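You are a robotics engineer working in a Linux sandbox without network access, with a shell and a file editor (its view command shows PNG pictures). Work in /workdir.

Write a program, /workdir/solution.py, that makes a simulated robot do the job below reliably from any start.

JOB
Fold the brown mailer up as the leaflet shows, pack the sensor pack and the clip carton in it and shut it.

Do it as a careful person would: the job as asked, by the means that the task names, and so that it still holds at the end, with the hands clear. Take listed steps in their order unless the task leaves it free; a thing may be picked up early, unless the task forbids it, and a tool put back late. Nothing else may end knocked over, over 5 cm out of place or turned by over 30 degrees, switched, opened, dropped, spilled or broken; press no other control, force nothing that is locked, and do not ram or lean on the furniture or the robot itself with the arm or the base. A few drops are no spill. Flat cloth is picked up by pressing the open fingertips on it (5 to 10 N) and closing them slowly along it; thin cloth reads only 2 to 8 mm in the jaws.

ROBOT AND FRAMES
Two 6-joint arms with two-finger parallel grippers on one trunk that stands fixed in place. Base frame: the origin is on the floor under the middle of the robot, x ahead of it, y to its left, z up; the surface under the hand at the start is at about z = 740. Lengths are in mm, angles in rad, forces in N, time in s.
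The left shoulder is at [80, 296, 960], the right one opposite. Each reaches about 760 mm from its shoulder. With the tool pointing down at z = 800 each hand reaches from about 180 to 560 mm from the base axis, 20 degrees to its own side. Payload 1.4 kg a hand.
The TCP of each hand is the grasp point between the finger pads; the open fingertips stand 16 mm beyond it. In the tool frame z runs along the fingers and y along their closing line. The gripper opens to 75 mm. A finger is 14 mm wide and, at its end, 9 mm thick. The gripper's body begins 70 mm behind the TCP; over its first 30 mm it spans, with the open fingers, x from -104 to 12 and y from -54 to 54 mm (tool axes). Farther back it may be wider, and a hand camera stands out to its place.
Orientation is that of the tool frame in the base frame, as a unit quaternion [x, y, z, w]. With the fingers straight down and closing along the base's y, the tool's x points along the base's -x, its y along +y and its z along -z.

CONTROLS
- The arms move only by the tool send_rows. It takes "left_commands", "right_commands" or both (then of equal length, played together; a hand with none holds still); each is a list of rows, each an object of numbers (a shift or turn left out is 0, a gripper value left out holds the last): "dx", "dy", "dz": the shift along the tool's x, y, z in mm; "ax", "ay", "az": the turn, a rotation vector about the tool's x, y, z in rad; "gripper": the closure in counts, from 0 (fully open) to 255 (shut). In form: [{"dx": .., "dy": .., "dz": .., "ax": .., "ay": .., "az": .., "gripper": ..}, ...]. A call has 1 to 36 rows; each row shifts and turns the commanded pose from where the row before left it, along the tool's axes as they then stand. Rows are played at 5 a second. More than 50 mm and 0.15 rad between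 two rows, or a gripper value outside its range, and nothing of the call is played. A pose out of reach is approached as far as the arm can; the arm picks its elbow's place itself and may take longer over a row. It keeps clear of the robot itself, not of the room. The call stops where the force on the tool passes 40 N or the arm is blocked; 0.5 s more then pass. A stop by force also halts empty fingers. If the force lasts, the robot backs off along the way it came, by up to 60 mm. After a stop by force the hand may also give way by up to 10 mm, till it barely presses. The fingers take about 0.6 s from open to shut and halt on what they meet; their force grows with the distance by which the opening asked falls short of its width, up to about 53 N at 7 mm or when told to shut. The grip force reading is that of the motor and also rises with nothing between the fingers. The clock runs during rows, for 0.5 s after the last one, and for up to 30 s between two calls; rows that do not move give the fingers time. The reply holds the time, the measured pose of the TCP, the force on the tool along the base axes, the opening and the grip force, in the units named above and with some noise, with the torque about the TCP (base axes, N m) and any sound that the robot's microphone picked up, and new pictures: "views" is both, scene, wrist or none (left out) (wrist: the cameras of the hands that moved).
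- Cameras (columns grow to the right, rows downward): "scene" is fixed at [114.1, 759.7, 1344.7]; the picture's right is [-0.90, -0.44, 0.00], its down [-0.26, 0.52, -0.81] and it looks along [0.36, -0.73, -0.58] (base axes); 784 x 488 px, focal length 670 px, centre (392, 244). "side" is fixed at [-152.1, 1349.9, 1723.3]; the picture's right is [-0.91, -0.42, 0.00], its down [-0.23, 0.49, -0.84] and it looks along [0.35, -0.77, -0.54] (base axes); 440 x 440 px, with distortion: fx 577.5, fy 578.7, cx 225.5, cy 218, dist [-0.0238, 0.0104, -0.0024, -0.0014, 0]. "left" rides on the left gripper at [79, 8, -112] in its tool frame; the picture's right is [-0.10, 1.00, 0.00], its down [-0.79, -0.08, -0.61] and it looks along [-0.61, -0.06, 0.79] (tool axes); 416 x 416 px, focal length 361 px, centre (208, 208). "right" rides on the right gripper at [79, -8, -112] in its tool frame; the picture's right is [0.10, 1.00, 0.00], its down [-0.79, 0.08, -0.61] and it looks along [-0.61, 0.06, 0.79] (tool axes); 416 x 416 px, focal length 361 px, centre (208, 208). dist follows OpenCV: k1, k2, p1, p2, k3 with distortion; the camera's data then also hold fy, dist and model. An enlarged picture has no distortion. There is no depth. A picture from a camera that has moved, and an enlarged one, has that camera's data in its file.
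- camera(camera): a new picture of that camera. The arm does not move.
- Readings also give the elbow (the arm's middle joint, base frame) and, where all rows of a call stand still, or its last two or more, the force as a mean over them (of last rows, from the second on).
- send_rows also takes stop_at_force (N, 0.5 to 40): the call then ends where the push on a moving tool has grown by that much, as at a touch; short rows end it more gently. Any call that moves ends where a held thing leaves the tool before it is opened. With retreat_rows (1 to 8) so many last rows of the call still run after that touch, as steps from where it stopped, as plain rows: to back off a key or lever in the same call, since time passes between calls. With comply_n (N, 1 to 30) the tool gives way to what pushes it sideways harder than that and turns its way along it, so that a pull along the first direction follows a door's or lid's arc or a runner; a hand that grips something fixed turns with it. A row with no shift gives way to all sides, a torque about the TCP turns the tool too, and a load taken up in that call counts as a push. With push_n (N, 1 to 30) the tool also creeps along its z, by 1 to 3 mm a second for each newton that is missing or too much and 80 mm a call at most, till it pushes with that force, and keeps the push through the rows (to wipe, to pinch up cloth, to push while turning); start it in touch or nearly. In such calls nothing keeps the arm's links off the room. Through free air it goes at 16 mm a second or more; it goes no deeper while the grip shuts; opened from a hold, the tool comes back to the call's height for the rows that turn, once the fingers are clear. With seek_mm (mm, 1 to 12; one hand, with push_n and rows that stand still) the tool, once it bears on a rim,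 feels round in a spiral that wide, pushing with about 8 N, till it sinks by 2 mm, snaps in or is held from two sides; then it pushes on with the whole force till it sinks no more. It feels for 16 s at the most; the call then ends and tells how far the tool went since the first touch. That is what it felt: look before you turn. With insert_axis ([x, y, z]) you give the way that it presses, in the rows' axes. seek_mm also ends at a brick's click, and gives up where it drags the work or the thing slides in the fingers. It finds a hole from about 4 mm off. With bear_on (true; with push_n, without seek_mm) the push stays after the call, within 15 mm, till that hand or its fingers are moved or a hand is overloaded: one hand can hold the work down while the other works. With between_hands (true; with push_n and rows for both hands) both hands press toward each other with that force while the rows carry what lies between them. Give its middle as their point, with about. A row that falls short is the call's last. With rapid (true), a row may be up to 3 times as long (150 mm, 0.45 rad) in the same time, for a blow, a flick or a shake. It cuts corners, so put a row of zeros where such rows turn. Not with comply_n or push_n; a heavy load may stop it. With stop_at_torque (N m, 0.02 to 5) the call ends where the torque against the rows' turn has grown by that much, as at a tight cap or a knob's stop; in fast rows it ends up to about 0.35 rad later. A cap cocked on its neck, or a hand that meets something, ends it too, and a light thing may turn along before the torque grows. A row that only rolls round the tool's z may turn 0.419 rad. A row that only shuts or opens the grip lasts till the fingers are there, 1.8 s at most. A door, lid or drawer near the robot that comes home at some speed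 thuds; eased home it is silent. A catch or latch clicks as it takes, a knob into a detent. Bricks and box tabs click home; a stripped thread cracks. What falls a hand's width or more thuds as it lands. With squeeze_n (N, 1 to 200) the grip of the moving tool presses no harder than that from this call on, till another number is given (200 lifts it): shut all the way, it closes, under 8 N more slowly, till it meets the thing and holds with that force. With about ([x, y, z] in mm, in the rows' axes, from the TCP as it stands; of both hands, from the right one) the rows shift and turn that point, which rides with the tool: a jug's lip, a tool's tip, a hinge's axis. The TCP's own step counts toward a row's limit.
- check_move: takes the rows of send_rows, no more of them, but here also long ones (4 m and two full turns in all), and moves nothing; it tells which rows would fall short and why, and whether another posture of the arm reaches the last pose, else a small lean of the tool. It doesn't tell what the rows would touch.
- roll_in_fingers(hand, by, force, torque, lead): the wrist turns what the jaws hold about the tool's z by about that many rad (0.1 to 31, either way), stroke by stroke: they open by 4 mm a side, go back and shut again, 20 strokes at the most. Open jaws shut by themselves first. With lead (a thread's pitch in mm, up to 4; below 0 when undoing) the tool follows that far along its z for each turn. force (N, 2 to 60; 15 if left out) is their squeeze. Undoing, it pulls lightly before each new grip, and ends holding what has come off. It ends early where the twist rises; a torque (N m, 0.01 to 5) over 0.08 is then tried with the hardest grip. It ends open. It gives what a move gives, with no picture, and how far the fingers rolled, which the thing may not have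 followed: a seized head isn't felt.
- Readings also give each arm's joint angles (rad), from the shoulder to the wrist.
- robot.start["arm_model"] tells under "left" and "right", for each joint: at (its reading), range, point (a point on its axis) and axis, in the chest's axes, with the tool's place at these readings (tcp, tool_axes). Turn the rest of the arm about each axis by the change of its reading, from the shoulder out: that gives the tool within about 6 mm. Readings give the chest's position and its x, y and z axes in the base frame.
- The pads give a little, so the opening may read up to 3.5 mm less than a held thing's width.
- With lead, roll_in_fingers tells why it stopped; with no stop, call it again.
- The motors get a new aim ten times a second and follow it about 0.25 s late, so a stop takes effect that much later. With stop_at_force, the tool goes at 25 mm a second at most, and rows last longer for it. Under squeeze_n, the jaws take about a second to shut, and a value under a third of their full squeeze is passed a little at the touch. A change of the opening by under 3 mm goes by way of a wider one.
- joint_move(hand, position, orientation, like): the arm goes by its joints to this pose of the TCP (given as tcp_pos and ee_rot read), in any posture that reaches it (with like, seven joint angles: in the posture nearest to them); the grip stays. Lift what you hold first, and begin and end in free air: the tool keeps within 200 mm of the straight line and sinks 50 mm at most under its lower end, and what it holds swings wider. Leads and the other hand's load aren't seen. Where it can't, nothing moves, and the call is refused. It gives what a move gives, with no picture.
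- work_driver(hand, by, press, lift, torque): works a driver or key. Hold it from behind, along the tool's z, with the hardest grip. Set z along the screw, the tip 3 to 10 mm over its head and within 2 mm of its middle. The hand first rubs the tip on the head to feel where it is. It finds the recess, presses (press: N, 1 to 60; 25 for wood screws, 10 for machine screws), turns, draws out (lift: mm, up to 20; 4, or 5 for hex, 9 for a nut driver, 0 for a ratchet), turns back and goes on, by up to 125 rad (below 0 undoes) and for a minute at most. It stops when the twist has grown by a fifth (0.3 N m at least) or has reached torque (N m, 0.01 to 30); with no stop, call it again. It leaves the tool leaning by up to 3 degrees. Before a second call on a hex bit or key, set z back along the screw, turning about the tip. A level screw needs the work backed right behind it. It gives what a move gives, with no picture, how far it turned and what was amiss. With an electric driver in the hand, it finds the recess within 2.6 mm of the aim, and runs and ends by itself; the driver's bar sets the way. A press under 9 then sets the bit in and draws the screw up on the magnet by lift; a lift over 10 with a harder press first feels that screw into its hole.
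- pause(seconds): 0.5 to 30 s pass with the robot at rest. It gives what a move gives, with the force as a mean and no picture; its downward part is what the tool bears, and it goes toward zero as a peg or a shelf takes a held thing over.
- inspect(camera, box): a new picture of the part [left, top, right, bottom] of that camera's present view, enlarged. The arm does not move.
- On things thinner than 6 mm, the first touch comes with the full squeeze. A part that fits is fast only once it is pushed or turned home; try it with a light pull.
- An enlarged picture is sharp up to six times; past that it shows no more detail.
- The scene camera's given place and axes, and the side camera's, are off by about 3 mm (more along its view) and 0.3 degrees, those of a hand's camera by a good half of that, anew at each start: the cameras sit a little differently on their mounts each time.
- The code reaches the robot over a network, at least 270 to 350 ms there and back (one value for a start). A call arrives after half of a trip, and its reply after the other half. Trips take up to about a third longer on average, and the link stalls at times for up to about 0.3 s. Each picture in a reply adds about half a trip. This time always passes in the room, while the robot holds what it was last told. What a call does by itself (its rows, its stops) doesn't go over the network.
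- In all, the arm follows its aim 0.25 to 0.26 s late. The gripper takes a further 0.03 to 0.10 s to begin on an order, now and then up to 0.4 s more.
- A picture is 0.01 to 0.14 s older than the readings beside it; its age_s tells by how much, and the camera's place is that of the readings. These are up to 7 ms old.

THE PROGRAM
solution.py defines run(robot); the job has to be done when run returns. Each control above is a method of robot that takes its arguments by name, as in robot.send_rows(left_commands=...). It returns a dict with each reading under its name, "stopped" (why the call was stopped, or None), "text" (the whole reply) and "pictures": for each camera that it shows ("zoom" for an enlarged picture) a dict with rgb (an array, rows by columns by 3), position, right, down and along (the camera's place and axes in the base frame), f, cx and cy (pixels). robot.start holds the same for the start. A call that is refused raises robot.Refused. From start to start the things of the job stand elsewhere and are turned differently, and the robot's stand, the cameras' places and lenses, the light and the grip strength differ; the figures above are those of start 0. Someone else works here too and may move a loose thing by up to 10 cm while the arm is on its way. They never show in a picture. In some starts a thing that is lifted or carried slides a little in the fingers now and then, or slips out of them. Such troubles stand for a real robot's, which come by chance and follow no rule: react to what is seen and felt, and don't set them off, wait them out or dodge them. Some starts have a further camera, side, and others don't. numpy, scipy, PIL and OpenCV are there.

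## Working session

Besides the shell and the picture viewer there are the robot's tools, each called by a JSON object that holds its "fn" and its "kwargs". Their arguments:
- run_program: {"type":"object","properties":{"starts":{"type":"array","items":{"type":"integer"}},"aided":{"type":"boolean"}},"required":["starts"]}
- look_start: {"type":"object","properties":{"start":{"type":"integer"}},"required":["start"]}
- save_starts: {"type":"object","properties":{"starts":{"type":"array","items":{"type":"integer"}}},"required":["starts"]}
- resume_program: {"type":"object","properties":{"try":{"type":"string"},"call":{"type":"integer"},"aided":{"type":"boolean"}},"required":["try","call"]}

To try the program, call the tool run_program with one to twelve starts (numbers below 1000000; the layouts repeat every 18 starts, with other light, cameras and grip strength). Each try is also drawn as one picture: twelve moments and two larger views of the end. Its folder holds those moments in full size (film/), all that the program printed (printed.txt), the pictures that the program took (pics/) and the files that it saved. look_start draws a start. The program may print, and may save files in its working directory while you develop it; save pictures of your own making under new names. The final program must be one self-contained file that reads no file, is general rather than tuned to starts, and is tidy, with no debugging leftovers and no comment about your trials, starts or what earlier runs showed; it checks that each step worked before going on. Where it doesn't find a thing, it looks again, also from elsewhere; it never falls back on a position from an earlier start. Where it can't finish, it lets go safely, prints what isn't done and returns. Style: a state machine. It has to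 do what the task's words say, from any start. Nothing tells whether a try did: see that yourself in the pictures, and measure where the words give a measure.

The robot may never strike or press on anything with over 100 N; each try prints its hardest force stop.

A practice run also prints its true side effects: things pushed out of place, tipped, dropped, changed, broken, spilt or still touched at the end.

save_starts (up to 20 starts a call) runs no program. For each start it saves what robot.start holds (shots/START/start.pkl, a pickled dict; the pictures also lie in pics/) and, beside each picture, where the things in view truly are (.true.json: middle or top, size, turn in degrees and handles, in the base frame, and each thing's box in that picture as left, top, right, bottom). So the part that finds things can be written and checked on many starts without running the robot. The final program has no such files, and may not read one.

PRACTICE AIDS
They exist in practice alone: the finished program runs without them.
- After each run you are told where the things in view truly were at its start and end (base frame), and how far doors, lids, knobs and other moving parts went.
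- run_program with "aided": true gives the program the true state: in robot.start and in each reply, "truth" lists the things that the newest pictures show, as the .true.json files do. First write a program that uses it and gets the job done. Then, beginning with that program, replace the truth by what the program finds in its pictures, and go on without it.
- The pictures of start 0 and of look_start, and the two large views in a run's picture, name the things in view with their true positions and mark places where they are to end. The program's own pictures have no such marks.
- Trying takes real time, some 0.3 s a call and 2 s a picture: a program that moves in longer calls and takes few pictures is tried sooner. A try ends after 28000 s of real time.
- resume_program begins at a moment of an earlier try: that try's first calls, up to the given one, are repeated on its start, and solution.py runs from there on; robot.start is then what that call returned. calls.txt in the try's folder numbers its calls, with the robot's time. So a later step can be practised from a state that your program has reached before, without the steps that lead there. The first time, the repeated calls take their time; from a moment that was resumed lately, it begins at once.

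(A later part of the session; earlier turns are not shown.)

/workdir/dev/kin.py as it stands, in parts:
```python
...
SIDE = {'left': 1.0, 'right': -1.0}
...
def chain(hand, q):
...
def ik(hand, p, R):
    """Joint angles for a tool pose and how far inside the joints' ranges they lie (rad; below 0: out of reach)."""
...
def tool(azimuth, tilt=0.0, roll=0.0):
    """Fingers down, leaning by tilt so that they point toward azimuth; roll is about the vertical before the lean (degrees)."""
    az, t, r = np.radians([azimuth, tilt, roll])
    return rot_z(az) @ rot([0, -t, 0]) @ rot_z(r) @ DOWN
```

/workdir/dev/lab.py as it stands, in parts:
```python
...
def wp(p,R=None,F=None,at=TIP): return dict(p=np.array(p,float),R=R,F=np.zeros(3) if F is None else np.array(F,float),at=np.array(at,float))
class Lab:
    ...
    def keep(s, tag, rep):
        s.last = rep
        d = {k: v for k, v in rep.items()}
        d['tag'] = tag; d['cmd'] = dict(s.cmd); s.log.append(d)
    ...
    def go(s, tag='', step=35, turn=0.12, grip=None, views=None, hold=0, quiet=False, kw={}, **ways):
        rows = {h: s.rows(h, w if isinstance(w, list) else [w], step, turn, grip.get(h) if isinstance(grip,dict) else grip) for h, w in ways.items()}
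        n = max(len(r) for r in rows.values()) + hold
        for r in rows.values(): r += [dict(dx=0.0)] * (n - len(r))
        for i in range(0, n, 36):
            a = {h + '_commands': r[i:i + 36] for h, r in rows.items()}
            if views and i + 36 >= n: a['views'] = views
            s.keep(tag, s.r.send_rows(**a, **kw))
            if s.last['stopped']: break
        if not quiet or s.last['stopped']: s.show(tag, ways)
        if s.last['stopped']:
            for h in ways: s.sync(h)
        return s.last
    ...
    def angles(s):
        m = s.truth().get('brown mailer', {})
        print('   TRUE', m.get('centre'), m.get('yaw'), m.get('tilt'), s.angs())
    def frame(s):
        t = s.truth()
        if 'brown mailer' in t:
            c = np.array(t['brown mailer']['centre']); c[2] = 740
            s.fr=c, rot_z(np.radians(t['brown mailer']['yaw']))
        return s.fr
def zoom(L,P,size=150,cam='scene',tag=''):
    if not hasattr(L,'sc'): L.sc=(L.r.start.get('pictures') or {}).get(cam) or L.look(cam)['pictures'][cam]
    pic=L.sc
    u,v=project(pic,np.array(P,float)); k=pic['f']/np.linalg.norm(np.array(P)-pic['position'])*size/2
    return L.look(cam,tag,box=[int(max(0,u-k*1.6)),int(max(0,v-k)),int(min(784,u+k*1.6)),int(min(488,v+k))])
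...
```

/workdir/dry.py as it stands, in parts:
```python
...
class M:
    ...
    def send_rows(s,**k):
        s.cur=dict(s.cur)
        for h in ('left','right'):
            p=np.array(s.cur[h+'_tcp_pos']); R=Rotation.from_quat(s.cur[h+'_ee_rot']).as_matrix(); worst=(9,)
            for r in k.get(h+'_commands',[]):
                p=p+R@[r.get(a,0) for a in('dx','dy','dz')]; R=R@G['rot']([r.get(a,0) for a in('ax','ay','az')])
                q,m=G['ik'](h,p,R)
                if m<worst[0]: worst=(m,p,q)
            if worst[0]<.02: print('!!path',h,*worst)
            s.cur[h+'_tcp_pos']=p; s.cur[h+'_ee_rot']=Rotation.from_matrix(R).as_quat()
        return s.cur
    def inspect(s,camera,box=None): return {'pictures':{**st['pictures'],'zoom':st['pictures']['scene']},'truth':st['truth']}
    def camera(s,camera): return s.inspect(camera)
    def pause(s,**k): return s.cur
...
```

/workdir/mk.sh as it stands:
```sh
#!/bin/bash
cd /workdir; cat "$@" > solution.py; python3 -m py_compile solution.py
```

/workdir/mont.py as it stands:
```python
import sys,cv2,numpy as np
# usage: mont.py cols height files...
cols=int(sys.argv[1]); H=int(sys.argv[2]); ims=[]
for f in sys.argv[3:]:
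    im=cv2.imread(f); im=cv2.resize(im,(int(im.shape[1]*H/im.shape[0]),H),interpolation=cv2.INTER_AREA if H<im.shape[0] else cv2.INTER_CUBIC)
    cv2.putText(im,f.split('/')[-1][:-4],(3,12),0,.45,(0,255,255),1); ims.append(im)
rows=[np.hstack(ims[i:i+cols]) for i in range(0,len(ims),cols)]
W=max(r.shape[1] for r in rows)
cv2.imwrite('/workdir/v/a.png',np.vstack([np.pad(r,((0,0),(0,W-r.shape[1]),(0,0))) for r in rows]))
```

{"fn": "run_program", "kwargs": {"starts": [5], "aided": true}}

```text
start 5: the program ran to its end; ended at 60 s after 34 calls; force stops 0; side effects: sb box is still touched; picture: runs/009_start5/film.png
truly, at the start (base frame, mm): brown mailer middle [372.0, -50.0, 741.0], turned -70.0 degrees; sensor pack middle [329.0, 347.0, 748.0], turned -22.0 degrees; brown mailer inside top [375.0, -49.0, 742.0], turned -70.0 degrees; clip carton middle [328.0, -361.0, 748.0], turned -117.0 degrees; brown mailer left inner wall middle [310.0, 116.0, 741.0], turned to 0.0 degrees (shut 90.0, open 0.0); brown mailer left wall top middle [321.0, 87.0, 741.0], turned to 0.0 degrees (shut 90.0, open 0.0); brown mailer right front ear middle [333.0, -178.0, 741.0], turned to -0.0 degrees (shut 90.0, open 0.0); brown mailer left outer wall middle [332.0, 58.0, 741.0], turned to -0.0 degrees (shut 90.0, open 0.0); brown mailer right outer wall middle [411.0, -158.0, 741.0], turned to -0.0 degrees (shut 90.0, open 0.0); brown mailer right wall top middle [422.0, -187.0, 741.0], turned to 0.0 degrees (shut 90.0, open 0.0); brown mailer right inner wall middle [433.0, -216.0, 741.0], turned to 0.0 degrees (shut 90.0, open 0.0); brown mailer left back ear middle [410.0, 78.0, 741.0], turned to 0.0 degrees (shut 90.0, open 0.0); brown mailer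 left front ear middle [259.0, 22.0, 741.0], turned to -0.0 degrees (shut 90.0, open 0.0); brown mailer front wall middle [294.0, -79.0, 741.0], turned to 0.0 degrees (shut 90.0, open 0.0); brown mailer right back ear middle [484.0, -122.0, 741.0], turned to 0.0 degrees (shut 90.0, open 0.0); brown mailer left lid wing middle [492.0, 100.0, 741.0], turned to 0.0 degrees (shut 90.0, open 0.0)
truly, at the end (base frame, mm): brown mailer middle [372.0, -51.0, 741.0], turned -70.0 degrees; sensor pack middle [329.0, 347.0, 748.0], turned -22.0 degrees; brown mailer inside top [375.0, -49.0, 742.0], turned -70.0 degrees; clip carton middle [328.0, -361.0, 748.0], turned -117.0 degrees; brown mailer back wall middle [449.0, -22.0, 741.0], turned to 0.0 degrees (shut 90.0, open 0.0); brown mailer left inner wall middle [310.0, 116.0, 741.0], turned to 0.1 degrees (shut 90.0, open 0.0); brown mailer front wall middle [295.0, -79.0, 741.0], turned to 0.2 degrees (shut 90.0, open 0.0); brown mailer right outer wall middle [411.0, -158.0, 741.0], turned to 0.1 degrees (shut 90.0, open 0.0); brown mailer left wall top middle [321.0, 87.0, 741.0], turned to -0.0 degrees (shut 90.0, open 0.0); brown mailer right back ear middle [485.0, -123.0, 741.0], turned to 0.0 degrees (shut 90.0, open 0.0); brown mailer right front ear middle [333.0, -179.0, 741.0], turned to 0.0 degrees (shut 90.0, open 0.0); brown mailer right wall top middle [422.0, -188.0, 741.0], turned to -0.0 degrees (shut 90.0, open 0.0); brown mailer left outer wall middle [332.0, 57.0, 741.0], turned to 0.0 degrees (shut 90.0, open 0.0); brown mailer left back ear middle [411.0, 78.0, 741.0], turned to 0.0 degrees (shut 90.0, open 0.0); brown mailer left front ear middle [259.0, 22.0, 741.0], turned to -0.0 degrees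 (shut 90.0, open 0.0); brown mailer lid middle [525.0, 6.0, 741.0], turned to -0.0 degrees (shut 90.0, open 0.0)
truly, parts that move: brown mailer left inner wall turns from 90 (shut) to 0 (open) degrees: 0 at the start, 0 to 0.1 on the way, 0.1 at the end; brown mailer left wall top turns from 90 (shut) to 0 (open) degrees: 0 at the start, 0 to 0 on the way, -0 at the end; brown mailer right front ear turns from 90 (shut) to 0 (open) degrees: -0 at the start, -0 to -0 on the way, 0 at the end; brown mailer left outer wall turns from 90 (shut) to 0 (open) degrees: -0 at the start, -0 to -0 on the way, 0 at the end; brown mailer right outer wall turns from 90 (shut) to 0 (open) degrees: -0 at the start, -0 to 0.1 on the way, 0.1 at the end; brown mailer right wall top turns from 90 (shut) to 0 (open) degrees: 0 at the start, 0 to 0 on the way, -0 at the end; brown mailer right inner wall turns from 90 (shut) to 0 (open) degrees: 0 at the start, 0 to 0 on the way, -0 at the end; brown mailer left back ear turns from 90 (shut) to 0 (open) degrees: 0 at the start, 0 to 0 on the way, 0 at the end
h r tip [20.  -4.3 -0.7] err [-0.  -4.3 -2.7] F [ 0.1 -1.4 10.9] gap 0.0   
a l tip [-217.1   -4.4    2.3] err [-2.1 -4.4  2.3] F [-2.8 -0.1  7.7] gap 74.5   
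s l tip [-193.4    8.4    7.2] err [11.6  8.4  7.2] F [ 0.3 -0.2  1.2] gap 74.9   
u l tip [-189.7    8.4   20.2] err [14.3  8.4 10.2] F [-0.5  0.8 -0.7] gap 74.9   
u l tip [-188.2    6.7   34.1] err [11.8  6.7  9.1] F [ 1.1 -0.1 -0.8] gap 74.9   
b l tip [-230.     2.6   52.1] err [0.  2.6 2.1] F [ 0.4 -0.4 -1.1] gap 74.9   
a l tip [-216.8   -2.3   -0.7] err [-1.8 -2.3 -0.7] F [ 0.1 -0.9  4.1] gap 0.1   
s l tip [-186.3   11.     7.4] err [18.7 11.   7.4] F [ 0.7 -0.9  1.1] gap 0.1   
u l tip [-181.2   11.9   20.7] err [22.8 11.9 10.7] F [ 1.2  0.3 -1. ] gap 0.1   
u l tip [-182.3    7.9   33. ] err [17.7  7.9  8. ] F [ 0.1  0.7 -1.8] gap 0.1   
b l tip [-229.    -1.4   50.1] err [ 1.  -1.4  0.1] F [ 0.   0.3 -0.8] gap 0.1   
a l tip [-215.2   -1.2    2.5] err [-0.2 -1.2  2.5] F [-2.2 -1.4  6.2] gap 0.1   
s l tip [-205.5   -0.8    3. ] err [-0.5 -0.8  3. ] F [-9.3 -1.7  8. ] gap 0.1   
u l tip [-196.6    3.1   17.8] err [8.4 2.7 7.8] F [ 0.4  0.1 -0.3] gap 0.1   
u l tip [-191.6    4.3   32. ] err [8.4 4.3 7. ] F [-0.3  0.5 -1. ] gap 0.1   
b l tip [-229.4    2.3   50.1] err [0.6 2.3 0.1] F [ 0.2 -0.4 -0.9] gap 0.1   
a l tip [-216.1   -2.7   -1.3] err [-1.1 -2.7 -1.3] F [0.8 0.4 2.2] gap 0.1   
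s l tip [-177.6    8.2    4.7] err [28.4  7.8  4.7] F [-1.6 -1.2  1.1] gap 0.1   
u l tip [-170.2   11.9   18.5] err [34.7 11.5  8.5] F [ 0.3  1.3 -0.7] gap 0.1   
u l tip [-174.1    8.4   32.1] err [26.9  8.   7.1] F [-0.1  1.6 -0.1] gap 0.1   
b l tip [-230.9   -0.1   50.9] err [ 0.1 -0.5  0.9] F [ 0.5 -0.8 -1.1] gap 0.1
```

```bash
cd /workdir; d=$(ls -d runs/* | tail -1); python3 mont.py 4 230 $d/pics/*zoom.png
```

```text
(no output)
```

View /workdir/v/a.png

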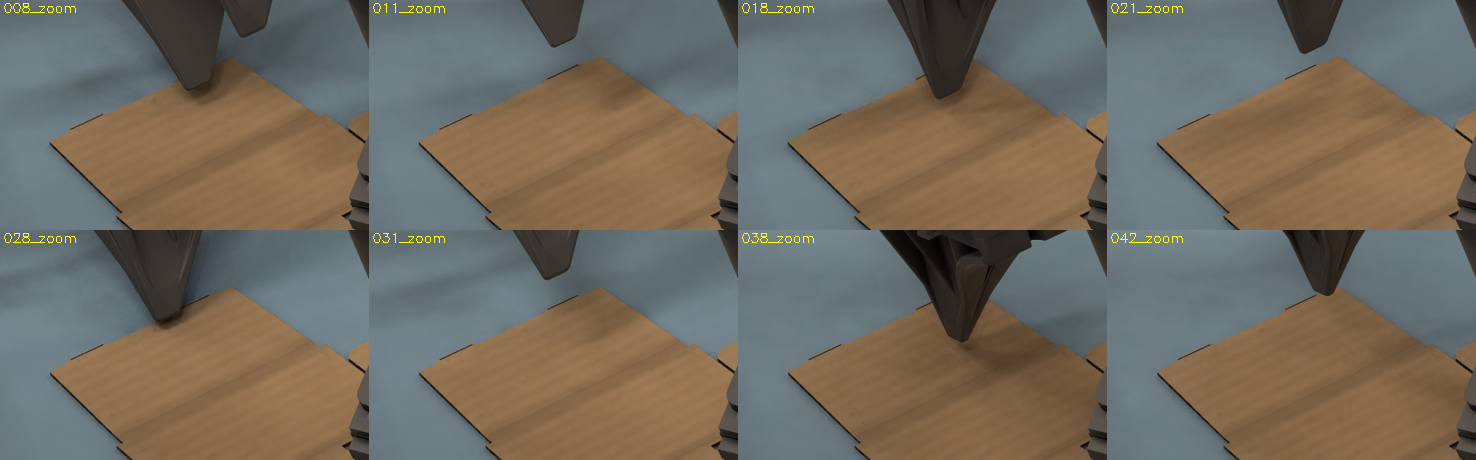

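```bash
cd /workdir; cat > dev/e4.py <<'E'
def exp(L):
    c,Rm=L.frame(); W=lambda x,y,z: c+Rm@[x,y,z]; yaw=np.degrees(np.arctan2(Rm[1,0],Rm[0,0]))
    Rl=tool(45,25)
    L.go('h',right=wp(W(20,0,40),Rl),grip=255,quiet=True)
    L.go('h',right=[wp(W(20,0,2)),wp(W(20,0,2),F=[0,0,-10])],step=10,hold=1)
    for tilt,g,roll in [(4,0,90),(10,0,90),(0,255,90),(-8,255,90)]:
        R=tool(yaw,tilt,roll)
        at=(0,(0 if g else 37.5)*(-np.sign(R[2,1])),16)
        A=lambda x,z,fx=0,fz=0: wp(W(-x,0,z),R,Rm@[fx,0,fz],at)
        L.go('a',left=A(220,40),grip=g,quiet=True)
        L.go('a',left=[A(220,0),A(220,0,0,-2)],step=6,hold=1)
        L.go('s',left=[A(205,0,0,-2),A(205,0,4,-2)],step=3)
        zoom(L,W(-190,0,10),70)
        L.go('u',left=[A(205,0,3),A(204,8,3)],step=2)
        L.go('u',left=A(200,25,3),step=3)
        zoom(L,W(-190,0,10),70)
        L.go('b',left=[A(230,25),A(230,50)],step=15)
        c,Rm=L.frame()
E
./mk.sh dev/kin.py dev/model.py dev/lab.py dev/e4.py; python3 dry.py 5
```

```text
dry ok
```

{"fn": "run_program", "kwargs": {"starts": [5], "aided": true}}

```text
start 5: the program ran to its end; ended at 57 s after 34 calls; force stops 0; side effects: sb box is still touched; picture: runs/010_start5/film.png
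truly, at the start (base frame, mm): brown mailer middle [372.0, -50.0, 741.0], turned -70.0 degrees; sensor pack middle [329.0, 347.0, 748.0], turned -22.0 degrees; brown mailer inside top [375.0, -49.0, 742.0], turned -70.0 degrees; clip carton middle [328.0, -361.0, 748.0], turned -117.0 degrees; brown mailer left inner wall middle [310.0, 116.0, 741.0], turned to 0.0 degrees (shut 90.0, open 0.0); brown mailer left wall top middle [321.0, 87.0, 741.0], turned to 0.0 degrees (shut 90.0, open 0.0); brown mailer right front ear middle [333.0, -178.0, 741.0], turned to -0.0 degrees (shut 90.0, open 0.0); brown mailer left outer wall middle [332.0, 58.0, 741.0], turned to -0.0 degrees (shut 90.0, open 0.0); brown mailer right outer wall middle [411.0, -158.0, 741.0], turned to -0.0 degrees (shut 90.0, open 0.0); brown mailer right wall top middle [422.0, -187.0, 741.0], turned to 0.0 degrees (shut 90.0, open 0.0); brown mailer right inner wall middle [433.0, -216.0, 741.0], turned to 0.0 degrees (shut 90.0, open 0.0); brown mailer left back ear middle [410.0, 78.0, 741.0], turned to 0.0 degrees (shut 90.0, open 0.0); brown mailer left front ear middle [259.0, 22.0, 741.0], turned to -0.0 degrees (shut 90.0, open 0.0); brown mailer front wall middle [294.0, -79.0, 741.0], turned to 0.0 degrees (shut 90.0, open 0.0); brown mailer right back ear middle [484.0, -122.0, 741.0], turned to 0.0 degrees (shut 90.0, open 0.0); brown mailer left lid wing middle [492.0, 100.0, 741.0], turned to 0.0 degrees (shut 90.0, open 0.0)
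truly, at the end (base frame, mm): brown mailer middle [372.0, -51.0, 741.0], turned -70.0 degrees; sensor pack middle [329.0, 347.0, 748.0], turned -22.0 degrees; brown mailer inside top [375.0, -49.0, 742.0], turned -70.0 degrees; clip carton middle [328.0, -361.0, 748.0], turned -117.0 degrees; brown mailer back wall middle [449.0, -22.0, 741.0], turned to 0.0 degrees (shut 90.0, open 0.0); brown mailer left inner wall middle [311.0, 115.0, 744.0], turned to 3.5 degrees (shut 90.0, open 0.0); brown mailer front wall middle [295.0, -79.0, 741.0], turned to 0.1 degrees (shut 90.0, open 0.0); brown mailer right outer wall middle [412.0, -158.0, 741.0], turned to 0.1 degrees (shut 90.0, open 0.0); brown mailer left wall top middle [321.0, 87.0, 741.0], turned to 2.7 degrees (shut 90.0, open 0.0); brown mailer right back ear middle [485.0, -123.0, 741.0], turned to 0.0 degrees (shut 90.0, open 0.0); brown mailer right front ear middle [333.0, -179.0, 741.0], turned to 0.0 degrees (shut 90.0, open 0.0); brown mailer left outer wall middle [332.0, 57.0, 741.0], turned to 0.0 degrees (shut 90.0, open 0.0); brown mailer right wall top middle [422.0, -188.0, 741.0], turned to -0.0 degrees (shut 90.0, open 0.0); brown mailer left back ear middle [411.0, 78.0, 741.0], turned to 0.0 degrees (shut 90.0, open 0.0); brown mailer left front ear middle [259.0, 22.0, 741.0], turned to 0.0 degrees (shut 90.0, open 0.0); brown mailer lid middle [526.0, 6.0, 741.0], turned to -0.0 degrees (shut 90.0, open 0.0)
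truly, parts that move: brown mailer left inner wall turns from 90 (shut) to 0 (open) degrees: 0 at the start, 0 to 16.8 on the way, 3.5 at the end; brown mailer left wall top turns from 90 (shut) to 0 (open) degrees: 0 at the start, 0 to 16 on the way, 2.7 at the end; brown mailer right front ear turns from 90 (shut) to 0 (open) degrees: -0 at the start, -0 to -0 on the way, 0 at the end; brown mailer left outer wall turns from 90 (shut) to 0 (open) degrees: -0 at the start, -0 to 1.7 on the way, 0 at the end; brown mailer right outer wall turns from 90 (shut) to 0 (open) degrees: -0 at the start, -0 to 0.1 on the way, 0.1 at the end; brown mailer right wall top turns from 90 (shut) to 0 (open) degrees: 0 at the start, 0 to 0 on the way, -0 at the end; brown mailer right inner wall turns from 90 (shut) to 0 (open) degrees: 0 at the start, 0 to 0 on the way, -0 at the end; brown mailer left back ear turns from 90 (shut) to 0 (open) degrees: 0 at the start, 0 to 0 on the way, 0 at the end
h r tip [20.2 -4.1 -0.8] err [ 0.2 -4.1 -2.8] F [ 0.1 -1.5 10.9] gap 0.0   
a l tip [-222.8   -1.4   -2.2] err [-2.8 -1.4 -2.2] F [-0.4 -0.2  3.1] gap 74.9   
s l tip [-210.6   -1.3   -2. ] err [-5.6 -1.3 -2. ] F [-6.2 -0.9  0. ] gap 74.9   
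u l tip [-210.2   -0.9    8. ] err [-6.2 -0.9  0. ] F [-4.4  0.7  0.3] gap 74.9   liw=3 low=2 lwt=3
u l tip [-178.6   10.1   28.8] err [21.4 10.1  3.8] F [-0.1  0.4 -1.8] gap 74.9   
b l tip [-228.7    1.4   52.3] err [1.3 1.4 2.3] F [ 1.6  1.2 -1.9] gap 74.9   
a l tip [-224.2   -2.2   -1.4] err [-4.2 -2.2 -1.4] F [-0.2 -0.2  3.2] gap 74.8   
s l tip [-210.6   -2.2   -1.2] err [-5.6 -2.2 -1.2] F [-6.8 -0.4  1.8] gap 74.9   
u l tip [-187.1    7.7   12.5] err [16.9  7.7  4.5] F [ 2.2  1.2 -1.8] gap 74.9   liw=1 lwt=1
u l tip [-179.3   10.5   29.6] err [20.7 10.5  4.6] F [ 0.1 -0.5 -2.4] gap 74.9   liw=1 lwt=1
b l tip [-230.6   -1.4   50.2] err [-0.6 -1.4  0.2] F [ 1.4  0.8 -2.5] gap 74.9   liw=1 lwt=1
a l tip [-223.9   -3.2   -2.9] err [-3.9 -3.2 -2.9] F [-1.2 -0.6  1.7] gap 0.0   liw=1 lwt=1
s l tip [-218.4   -1.3   -2.5] err [-13.4  -1.3  -2.5] F [-8.1 -1.6  2.8] gap 0.0   liw=1 lwt=1
u l tip [-216.6   -0.9    8.8] err [-12.6  -0.9   0.8] F [-4.8  0.4 -0.1] gap 0.0   liw=6 lwt=6
u l tip [-209.9   -0.1   26.4] err [-9.9 -0.1  1.4] F [-3.7 -0.2 -0.8] gap 0.0   liw=16 lwt=15
b l tip [-232.2    2.1   50.5] err [-2.2  2.1  0.5] F [ 0.1  0.7 -1.8] gap 0.0   liw=2 lwt=2
a l tip [-222.1   -2.1   -1.8] err [-2.1 -2.1 -1.8] F [ 0.3 -0.3  4.5] gap 0.0   liw=2 lwt=1
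s l tip [-217.8   -1.6   -1. ] err [-12.8  -1.6  -1. ] F [-6.2  0.3  0.6] gap 0.0   liw=2 lwt=1
u l tip [-218.2   -1.3    9.5] err [-13.2  -1.7   1.5] F [-5.7  0.8  0.7] gap 0.0   liw=7 lwt=6
u l tip [-210.4   -0.7   27.8] err [-9.5 -1.   2.8] F [-4.   1.   0.5] gap 0.0   liw=17 lwt=16
b l tip [-235.     3.3   51. ] err [-4.  3.  1.] F [ 0.1  0.5 -0.2] gap 0.0   liw=4 lwt=3
```

```bash
cd /workdir; d=$(ls -d runs/* | tail -1); python3 mont.py 4 230 $d/pics/*zoom.png
```

```text
(no output)
```

View /workdir/v/a.png

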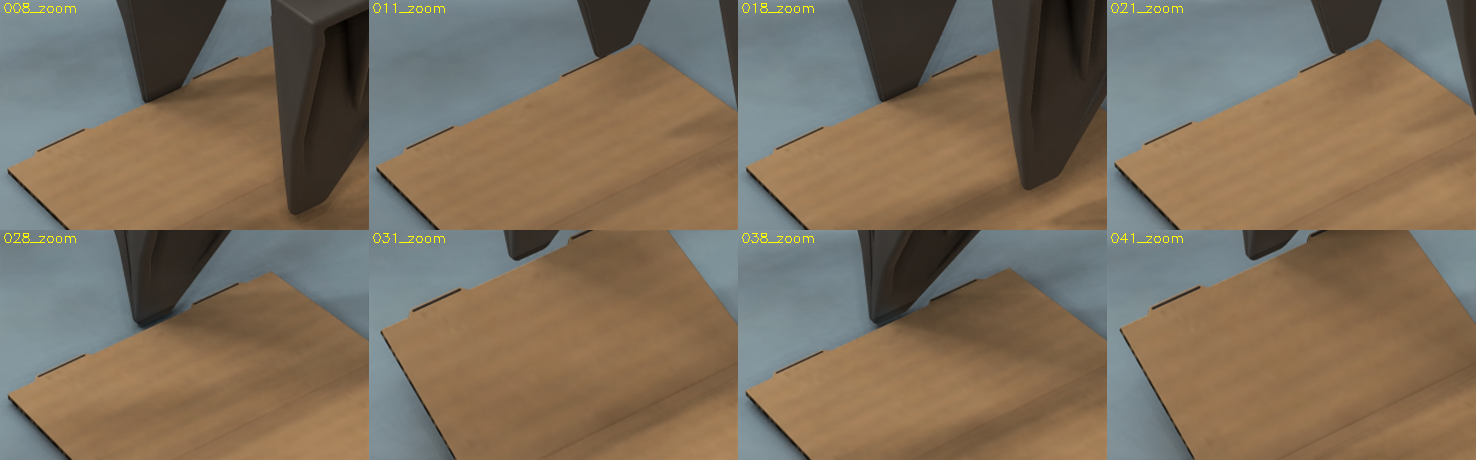

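```bash
cd /workdir
cat > dev/e5.py <<'E'
def exp(L):
    c,Rm=L.frame(); W=lambda x,y,z: c+Rm@[x,y,z]; yaw=np.degrees(np.arctan2(Rm[1,0],Rm[0,0]))
    L.go('h',left=wp(W(-45,20,40),tool(-45,45)),right=wp(W(45,-135,60),tool(yaw+90,-4,90)),grip=255,quiet=True)
    L.go('h',left=[wp(W(-45,20,6)),wp(W(-45,20,6),F=[0,0,-10])],step=10,hold=1)
    R=L.goal['right']['R']; at=(0,8.5*np.sign(R[:,1]@Rm[:,1]),16)
    def A(th,r=58,f=0,fz=0):
        t=np.radians(th); d=np.array([0,-np.cos(t),np.sin(t)])
        return wp(W(45,-53.5,0)+Rm@d*r,R,-Rm@d*f+[0,0,fz],at)
    L.go('a',right=[A(0,70),A(0,70,0,-2)],step=6,hold=1)
    L.go('s',right=[A(0,58,0,-2),A(0,58,4,-2)],step=3)
    L.go('u',right=[A(0,58,3),A(10,58,3),A(20,58,3)],step=3)
    L.go('u',right=[A(30,58,2),A(40,56,1)],step=3)
    L.go('u',right=[A(50,52,0),A(60,45)],step=3); zoom(L,W(0,0,30),200)
    L.go('rel',right=[A(20,70)],step=10,hold=2)
    for th in [75,90,105,120,135]:
        L.go('push',right=[A(min(th,60)-20,45),A(th-20,45),A(th,45)],step=5)
        L.go('rel',right=[A(th-30,45),A(th-60,50)],step=8,hold=2)
    L.keep('p',L.r.pause(seconds=20)); L.angles(); zoom(L,W(0,0,30),200)
E
./mk.sh dev/kin.py dev/model.py dev/lab.py dev/e5.py; python3 dry.py 5
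```

```text
dry ok
```

{"fn": "run_program", "kwargs": {"starts": [5], "aided": true}}

```text
start 5: the program ran to its end; ended at 76 s after 21 calls; force stops 0; side effects: sb box is still touched; picture: runs/011_start5/film.png
truly, at the start (base frame, mm): brown mailer middle [372.0, -50.0, 741.0], turned -70.0 degrees; sensor pack middle [329.0, 347.0, 748.0], turned -22.0 degrees; brown mailer inside top [375.0, -49.0, 742.0], turned -70.0 degrees; clip carton middle [328.0, -361.0, 748.0], turned -117.0 degrees; brown mailer left inner wall middle [310.0, 116.0, 741.0], turned to 0.0 degrees (shut 90.0, open 0.0); brown mailer left wall top middle [321.0, 87.0, 741.0], turned to 0.0 degrees (shut 90.0, open 0.0); brown mailer right front ear middle [333.0, -178.0, 741.0], turned to -0.0 degrees (shut 90.0, open 0.0); brown mailer left outer wall middle [332.0, 58.0, 741.0], turned to -0.0 degrees (shut 90.0, open 0.0); brown mailer right outer wall middle [411.0, -158.0, 741.0], turned to -0.0 degrees (shut 90.0, open 0.0); brown mailer right wall top middle [422.0, -187.0, 741.0], turned to 0.0 degrees (shut 90.0, open 0.0); brown mailer right inner wall middle [433.0, -216.0, 741.0], turned to 0.0 degrees (shut 90.0, open 0.0); brown mailer left back ear middle [410.0, 78.0, 741.0], turned to 0.0 degrees (shut 90.0, open 0.0); brown mailer left front ear middle [259.0, 22.0, 741.0], turned to -0.0 degrees (shut 90.0, open 0.0); brown mailer front wall middle [294.0, -79.0, 741.0], turned to 0.0 degrees (shut 90.0, open 0.0); brown mailer right back ear middle [484.0, -122.0, 741.0], turned to 0.0 degrees (shut 90.0, open 0.0); brown mailer left lid wing middle [492.0, 100.0, 741.0], turned to 0.0 degrees (shut 90.0, open 0.0)
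truly, at the end (base frame, mm): brown mailer middle [372.0, -50.0, 741.0], turned -70.0 degrees; sensor pack middle [329.0, 347.0, 748.0], turned -22.0 degrees; brown mailer inside top [375.0, -49.0, 742.0], turned -70.0 degrees; clip carton middle [328.0, -361.0, 748.0], turned -117.0 degrees; brown mailer left outer wall middle [332.0, 58.0, 741.0], turned to 0.0 degrees (shut 90.0, open 0.0); brown mailer back wall middle [449.0, -22.0, 741.0], turned to 0.0 degrees (shut 90.0, open 0.0); brown mailer left back ear middle [410.0, 78.0, 741.0], turned to 0.0 degrees (shut 90.0, open 0.0); brown mailer right front ear middle [333.0, -179.0, 741.0], turned to -0.0 degrees (shut 90.0, open 0.0); brown mailer left wall top middle [321.0, 87.0, 741.0], turned to -0.0 degrees (shut 90.0, open 0.0); brown mailer right outer wall middle [411.0, -158.0, 741.0], turned to 0.0 degrees (shut 90.0, open 0.0); brown mailer front wall middle [295.0, -79.0, 741.0], turned to 0.0 degrees (shut 90.0, open 0.0); brown mailer left front ear middle [259.0, 22.0, 741.0], turned to 0.0 degrees (shut 90.0, open 0.0); brown mailer right wall top middle [422.0, -188.0, 741.0], turned to -0.0 degrees (shut 90.0, open 0.0); brown mailer left inner wall middle [310.0, 116.0, 741.0], turned to -0.0 degrees (shut 90.0, open 0.0); brown mailer right inner wall middle [433.0, -216.0, 741.0], turned to -0.0 degrees (shut 90.0, open 0.0); brown mailer left lid wing middle [492.0, 100.0, 741.0], turned to 0.0 degrees (shut 90.0, open 0.0)
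truly, parts that move: brown mailer left inner wall turns from 90 (shut) to 0 (open) degrees: 0 at the start, 0 to 0 on the way, -0 at the end; brown mailer left wall top turns from 90 (shut) to 0 (open) degrees: 0 at the start, 0 to 0 on the way, -0 at the end; brown mailer right front ear turns from 90 (shut) to 0 (open) degrees: -0 at the start, -0 to -0 on the way, -0 at the end; brown mailer left outer wall turns from 90 (shut) to 0 (open) degrees: -0 at the start, -0 to -0 on the way, 0 at the end; brown mailer right outer wall turns from 90 (shut) to 0 (open) degrees: -0 at the start, -0 to -0 on the way, 0 at the end; brown mailer right wall top turns from 90 (shut) to 0 (open) degrees: 0 at the start, 0 to 0 on the way, -0 at the end; brown mailer right inner wall turns from 90 (shut) to 0 (open) degrees: 0 at the start, 0 to 0 on the way, -0 at the end; brown mailer left back ear turns from 90 (shut) to 0 (open) degrees: 0 at the start, 0 to 0 on the way, 0 at the end
h l tip [-50.5  15.9   1.9] err [-5.5 -4.1 -4.1] F [-1.6 -0.3 11.5] gap 0.1   
a r tip [  59.7 -121.9   14.3] err [14.7  1.6 14.3] F [-0.4 -0.1  1. ] gap 0.1   
s r tip [ 65.5 -84.4  18.4] err [20.5 27.1 18.4] F [ 1.2 -4.1  1.1] gap 0.1   
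u r tip [ 64.3 -76.5  40.8] err [19.3 31.6 20.9] F [-0.5 -0.5 -0.5] gap 0.1   
u r tip [ 68.1 -82.3  55.4] err [23.1 14.1 19.4] F [ 1.1 -1.   0.8] gap 0.1   
u r tip [ 72.5 -70.7  56.5] err [27.5  5.3 17.5] F [ 0.6 -2.   0.4] gap 0.1   
rel r tip [  61.6 -113.9   41.5] err [16.6  5.4 17.5] F [-0.5  0.8  0.6] gap 0.1   
push r tip [ 74.7 -59.9  60.6] err [29.7  5.3 17.1] F [-0.1 -0.7 -0.6] gap 0.1   
rel r tip [ 65.3 -97.7  29.1] err [20.3  4.1 16.2] F [ 0.2 -0.6  0.7] gap 0.1   
push r tip [ 78.6 -49.2  61.8] err [33.6  4.3 16.8] F [ 0.4 -2.6  0. ] gap 0.1   
rel r tip [ 67.3 -91.9  42.8] err [22.3  4.9 17.8] F [-0.4  0.7  0.3] gap 0.1   
push r tip [ 81.1 -38.   60.4] err [36.1  3.8 16.9] F [ 0.4 -1.2  0.1] gap 0.1   
rel r tip [ 68.7 -83.8  53.4] err [23.7  5.  18. ] F [-0.1  0.6  0.5] gap 0.1   
push r tip [ 85.6 -27.7  56.8] err [40.6  3.3 17.8] F [ 0.7 -4.9  0.7] gap 0.1   
rel r tip [ 72.7 -73.6  61.2] err [27.7  4.9 17.9] F [-0.4  0.6 -0.8] gap 0.1   
push r tip [ 88.9 -24.5  49.8] err [43.9 -2.8 17.9] F [ 0.7 -1.8  0.6] gap 0.1   
rel r tip [ 75.2 -62.7  65.4] err [30.2  3.8 17.1] F [-0.4  0.9  0.6] gap 0.1   
   TRUE [372.0, -50.0, 741.0] -70.0 0
```

```bash
cd /workdir; d=$(ls -d runs/* | tail -1); python3 mont.py 2 350 $d/pics/*zoom.png
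```

```text
(no output)
```

View /workdir/v/a.png

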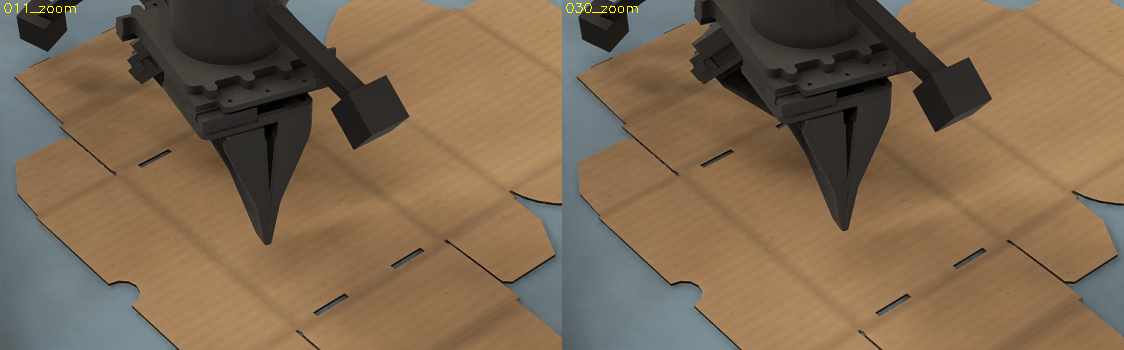

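```bash
cd /workdir; cat > txt.py <<'E'
import pickle,sys,re
log=pickle.load(open(sys.argv[1]+'/log.pkl','rb'))
for i,e in enumerate(log):
    ls=[l for l in e.get('text','').split('\n') if not re.match(r'(time_s|left_|right_|chest|left joints allow|right joints allow)',l)]
    if ls and 'left_tcp_pos' in e: print(i,e['tag'],e.get('stopped'),ls)
E
python3 txt.py runs/011_start5 | cut -c1-700; python3 txt.py runs/007_start5 | head -5 | cut -c1-600
```

```text
1 h None ['right hand out of reach, approached as far as the arm can: row 16 (row 16: the arm would meet the other arm; short by 10.0 mm and 0.122 rad)']
11 a None ['right hand out of reach, approached as far as the arm can: row 13 (row 13: joint 6 at its end (1 is at the shoulder); short by 2.0 mm and 0.07 rad)']
19 a None ['right hand out of reach, approached as far as the arm can: row 14 (row 14: joint 4 at its end (1 is at the shoulder); short by 1.0 mm and 0.105 rad)']
27 a None ['right hand out of reach, approached as far as the arm can: row 1 (row 1: joint 4 at its end (1 is at the shoulder); short by 14.0 mm and 0.122 rad)']
34 b None ['right hand out of reach, approached as far as the arm can: row 7 (row 7: joint 4 at its end (1 is at the shoulder); short by 8.0 mm and 0.0 rad)']
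```

```bash
cd /workdir
cat >> dev/kin.py <<'E'
def arm_balls(hand, p, R, opening=0.0):
    """The arm and gripper as balls: centres and radii."""
    q = ik(hand, p, R)[0]
    pts, axes, _ = chain(hand, q)
    out = -axes[4] * -SIDE[hand]
    half = opening / 2
    tool_parts = [((0, y, 9), (-4, 1.1 * y, -55), 8) for y in (-half - 3, half + 3)] + [((-8, y, 2), (-90, y, -58), 10) for y in (-half - 5, half + 5)]
    tool_parts += [((x, -max(32, half + 14), -76), (x, max(32, half + 14), -76), 15) for x in (-8, -48, -88)]
    tool_parts += [((-44, 0, -100), (-44, 0, -175), 31), ((-85, 0, -95), (-85, 0, -100), 15), ((0, 0, -120), (82, 0, -118), 12), ((82, 0, -116), (84, 0, -118), 19)]
    parts = [(p + R @ a, p + R @ b, r) for a, b, r in tool_parts]
    parts += [(pts[4] + 35 * out, pts[4] + 62 * out, 37), (pts[3], pts[4], 40), (pts[2], pts[3], 42)]
    C = np.vstack([np.linspace(a, b, 7) for a, b, _ in parts])
    return C, np.repeat([r for _, _, r in parts], 7)
def arm_gap(left, right):
    (A, a), (B, b) = arm_balls('left', *left), arm_balls('right', *right)
    return (np.linalg.norm(A[:, None] - B, axis=2) - a[:, None] - b).min()
E
python3 - <<'E'
import re
s=open('/workdir/dry.py').read()
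s=s.replace("""        s.cur=dict(s.cur)
""","""        s.cur=dict(s.cur); tr={}
""").replace("""worst=(9,)
""","""worst=(9,); tr[h]=[(p,R)]
""").replace("""                q,m=G""","""                tr[h].append((p,R)); q,m=G""").replace("""        return s.cur
    def inspect""","""        g=min(G['arm_gap'](tr['left'][min(i,len(tr['left'])-1)],tr['right'][min(i,len(tr['right'])-1)]) for i in range(max(map(len,tr.values()))))
        if g<15: print('!!gap',round(g),s.cur['left_tcp_pos'],s.cur['right_tcp_pos'])
        return s.cur
    def inspect""")
open('/workdir/dry.py','w').write(s)
s=open('/workdir/dev/lab.py').read()
s=s.replace("""            if s.last['stopped']: break
""","""            if 'out of reach' in s.last['text']: s.last['stopped']=s.last['stopped'] or s.last['text'].split('as the arm can')[1]
            if s.last['stopped']: break
""")
open('/workdir/dev/lab.py','w').write(s)
E
./mk.sh dev/kin.py dev/model.py dev/lab.py dev/e5.py; python3 dry.py 5 | head -3
sed -i 's/W(-45,20,/W(-70,35,/g; s/tool(-45,45)/tool(-55,58)/; s/W(45,-/W(65,-/g' dev/e5.py; ./mk.sh dev/kin.py dev/model.py dev/lab.py dev/e5.py; echo; python3 dry.py 5
```

```text
!!gap 0 [370.6  -6.9 802.8] [ 268.1 -116.6  817.2]
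!!gap 6 [326.5  35.1 717.7] [ 268.1 -116.6  817.2]
!!gap 10 [326.5  35.1 717.7] [ 267.8 -117.8  752.4]

dry ok
```

{"fn": "run_program", "kwargs": {"starts": [5], "aided": true}}

```text
start 5: the program ran to its end; ended at 76 s after 21 calls; force stops 0; side effects: none; picture: runs/012_start5/film.png
truly, at the start (base frame, mm): brown mailer middle [372.0, -50.0, 741.0], turned -70.0 degrees; sensor pack middle [329.0, 347.0, 748.0], turned -22.0 degrees; brown mailer inside top [375.0, -49.0, 742.0], turned -70.0 degrees; clip carton middle [328.0, -361.0, 748.0], turned -117.0 degrees; brown mailer left inner wall middle [310.0, 116.0, 741.0], turned to 0.0 degrees (shut 90.0, open 0.0); brown mailer left wall top middle [321.0, 87.0, 741.0], turned to 0.0 degrees (shut 90.0, open 0.0); brown mailer right front ear middle [333.0, -178.0, 741.0], turned to -0.0 degrees (shut 90.0, open 0.0); brown mailer left outer wall middle [332.0, 58.0, 741.0], turned to -0.0 degrees (shut 90.0, open 0.0); brown mailer right outer wall middle [411.0, -158.0, 741.0], turned to -0.0 degrees (shut 90.0, open 0.0); brown mailer right wall top middle [422.0, -187.0, 741.0], turned to 0.0 degrees (shut 90.0, open 0.0); brown mailer right inner wall middle [433.0, -216.0, 741.0], turned to 0.0 degrees (shut 90.0, open 0.0); brown mailer left back ear middle [410.0, 78.0, 741.0], turned to 0.0 degrees (shut 90.0, open 0.0); brown mailer left front ear middle [259.0, 22.0, 741.0], turned to -0.0 degrees (shut 90.0, open 0.0); brown mailer front wall middle [294.0, -79.0, 741.0], turned to 0.0 degrees (shut 90.0, open 0.0); brown mailer right back ear middle [484.0, -122.0, 741.0], turned to 0.0 degrees (shut 90.0, open 0.0); brown mailer left lid wing middle [492.0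, 100.0, 741.0], turned to 0.0 degrees (shut 90.0, open 0.0)
truly, at the end (base frame, mm): brown mailer middle [373.0, -49.0, 741.0], turned -70.0 degrees; sensor pack middle [329.0, 347.0, 748.0], turned -22.0 degrees; brown mailer inside top [377.0, -48.0, 742.0], turned -70.0 degrees; clip carton middle [328.0, -361.0, 748.0], turned -117.0 degrees; brown mailer left back ear middle [412.0, 79.0, 741.0], turned to 0.0 degrees (shut 90.0, open 0.0); brown mailer left outer wall middle [333.0, 59.0, 741.0], turned to 0.0 degrees (shut 90.0, open 0.0); brown mailer right front ear middle [335.0, -177.0, 741.0], turned to 0.1 degrees (shut 90.0, open 0.0); brown mailer left wall top middle [322.0, 88.0, 741.0], turned to 0.0 degrees (shut 90.0, open 0.0); brown mailer back wall middle [451.0, -20.0, 741.0], turned to 0.0 degrees (shut 90.0, open 0.0); brown mailer front wall middle [296.0, -78.0, 741.0], turned to -0.0 degrees (shut 90.0, open 0.0); brown mailer right outer wall middle [414.0, -157.0, 741.0], turned to 0.0 degrees (shut 90.0, open 0.0); brown mailer left inner wall middle [312.0, 117.0, 741.0], turned to 0.0 degrees (shut 90.0, open 0.0); brown mailer right wall top middle [424.0, -186.0, 741.0], turned to -0.0 degrees (shut 90.0, open 0.0); brown mailer left front ear middle [260.0, 23.0, 741.0], turned to 0.0 degrees (shut 90.0, open 0.0); brown mailer left lid wing middle [494.0, 101.0, 741.0], turned to 0.0 degrees (shut 90.0, open 0.0); brown mailer right inner wall middle [435.0, -215.0, 741.0], turned to -0.0 degrees (shut 90.0, open 0.0)
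truly, parts that move: brown mailer left inner wall turns from 90 (shut) to 0 (open) degrees: 0 at the start, 0 to 0 on the way, 0 at the end; brown mailer left wall top turns from 90 (shut) to 0 (open) degrees: 0 at the start, 0 to 0 on the way, 0 at the end; brown mailer right front ear turns from 90 (shut) to 0 (open) degrees: -0 at the start, -0 to 0.1 on the way, 0.1 at the end; brown mailer left outer wall turns from 90 (shut) to 0 (open) degrees: -0 at the start, -0 to -0 on the way, 0 at the end; brown mailer right outer wall turns from 90 (shut) to 0 (open) degrees: -0 at the start, -0 to -0 on the way, 0 at the end; brown mailer right wall top turns from 90 (shut) to 0 (open) degrees: 0 at the start, 0 to 0 on the way, -0 at the end; brown mailer right inner wall turns from 90 (shut) to 0 (open) degrees: 0 at the start, 0 to 0 on the way, -0 at the end; brown mailer left back ear turns from 90 (shut) to 0 (open) degrees: 0 at the start, 0 to 0 on the way, 0 at the end
h l tip [-71.9  36.1   4. ] err [-1.9  1.1 -2. ] F [ 3.6  0.3 20.9] gap 0.1   
a r tip [  65.5 -126.    -0.2] err [ 0.5 -2.5 -0.2] F [ 1.  -0.4  4.8] gap 0.1   
s r tip [ 56.1 -79.6   2.8] err [-9.5 33.2  2.8] F [ 0.1  1.4 -2.3] gap 0.1   
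u r tip [ 60.2 -83.   23.7] err [-5.4 26.3  3.8] F [-0.5 -0.5 -0.5] gap 0.1   
u r tip [ 64.1 -89.4  37.7] err [-1.5  8.3  1.7] F [-0.3 -0.1 -0.5] gap 0.1   
u r tip [ 66.  -76.2  39.2] err [0.4 1.1 0.2] F [ 0.4 -0.8 -0.1] gap 0.1   
rel r tip [  65.9 -122.8   23.2] err [ 0.3 -2.2 -0.8] F [-0.7  0.5  0.5] gap 0.1   
push r tip [ 65.6 -65.7  43.4] err [ 0.   0.7 -0.1] F [-0.1 -1.1 -0.8] gap 0.1   
rel r tip [  66.3 -105.3   11.4] err [ 0.7 -2.2 -1.6] F [ 0.2 -0.7  0.8] gap 0.1   
push r tip [ 66.  -54.6  44.6] err [ 0.4  0.1 -0.4] F [ 0.6 -3.1 -0.2] gap 0.1   
rel r tip [ 66.6 -99.4  24.8] err [ 1.  -1.3 -0.2] F [-0.2  0.8 -0.1] gap 0.1   
push r tip [ 65.8 -42.9  43.2] err [ 0.2  0.2 -0.3] F [ 0.6 -1.   1. ] gap 0.1   
rel r tip [ 66.  -91.2  35.2] err [ 0.4 -1.  -0.2] F [-0.8  0.6 -1. ] gap 0.1   
push r tip [ 66.8 -31.2  39.6] err [1.2 1.1 0.7] F [-1.1 -1.1 -0.3] gap 0.1   
rel r tip [ 66.1 -80.5  42.6] err [ 0.5 -0.8 -0.7] F [-0.1  0.5  0.1] gap 0.1   
push r tip [ 66.2 -22.6  31. ] err [ 0.6  0.4 -0.8] F [-0.2 -1.5  0.1] gap 0.1   
rel r tip [ 66.4 -69.3  47.3] err [ 0.8 -1.6 -1. ] F [ 0.6  1.5 -0.6] gap 0.1   
   TRUE [373.0, -49.0, 741.0] -70.0 0
```

```bash
cd /workdir
cat > dev/e5.py <<'E'
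def exp(L):
    c,Rm=L.frame(); W=lambda x,y,z: c+Rm@[x,y,z]; yaw=np.degrees(np.arctan2(Rm[1,0],Rm[0,0]))
    L.go('h',right=wp(W(65,30,40),tool(65,55)),left=wp(W(-55,-135,60),tool(yaw+90,-5,-90)),grip=255,quiet=True)
    L.go('h',right=[wp(W(65,30,6)),wp(W(65,30,6),F=[0,0,-10])],step=10,hold=1)
    R=L.goal['left']['R']; at=(0,8.5*np.sign(R[:,1]@Rm[:,1]),16)
    def A(th,r=58,f=0,fz=0):
        t=np.radians(th); d=np.array([0,-np.cos(t),np.sin(t)])
        return wp(W(-55,-53.5,0)+Rm@d*r,R,-Rm@d*f+[0,0,fz],at)
    L.go('a',left=[A(0,68),A(0,68,0,-3)],step=6,hold=1)
    L.go('s',left=[A(0,58,0,-3),A(0,58,2,-3),A(0,58,4,-3)],step=3)
    L.go('u',left=[A(0,58,3),A(10,58,3),A(20,58,3)],step=3)
    L.go('u',left=[A(30,58,2),A(40,56,1)],step=3)
    L.go('u',left=[A(50,52,0),A(60,45)],step=3); zoom(L,W(0,0,30),200)
    L.go('rel',left=[A(20,70)],step=10,hold=2)
    for th in [75,90,105,120,135]:
        L.go('push',left=[A(min(th,60)-30,45),A(th-20,45),A(th,45)],step=5)
        L.go('rel',left=[A(th-30,45),A(th-55,50)],step=8,hold=2)
    L.keep('p',L.r.pause(seconds=20)); L.angles(); zoom(L,W(0,0,30),200)
E
./mk.sh dev/kin.py dev/model.py dev/lab.py dev/e5.py; python3 dry.py 5
```

```text
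!!gap 7 [226.8 -58.  820.7] [425.4 -99.  806.7]
!!gap 10 [226.8 -58.  820.7] [ 386.9 -121.6  726.9]
!!gap 11 [230.7 -52.3 750.2] [ 386.9 -121.6  726.9]
!!gap 10 [262.5 -47.  753.5] [ 386.9 -121.6  726.9]
!!gap 11 [261.7 -50.6 783.6] [ 386.9 -121.6  726.9]
!!gap 10 [277.2 -40.5 798.9] [ 386.9 -121.6  726.9]
!!gap 10 [232.2 -55.5 784.1] [ 386.9 -121.6  726.9]
!!gap 12 [288.8 -38.  807.7] [ 386.9 -121.6  726.9]
!!gap 11 [249.9 -47.9 774. ] [ 386.9 -121.6  726.9]
!!gap 8 [299.1 -32.5 805. ] [ 386.9 -121.6  726.9]
!!gap 9 [256.5 -47.3 789.4] [ 386.9 -121.6  726.9]
!!gap 2 [310.3 -28.5 803.5] [ 386.9 -121.6  726.9]
!!gap 2 [265.3 -45.1 801.2] [ 386.9 -121.6  726.9]
!!gap -7 [320.8 -24.8 799. ] [ 386.9 -121.6  726.9]
!!gap -7 [275.9 -41.3 808.3] [ 386.9 -121.6  726.9]
!!gap -13 [331.1 -23.3 791.5] [ 386.9 -121.6  726.9]
!!gap -13 [287.9 -37.  812.3] [ 386.9 -121.6  726.9]
```

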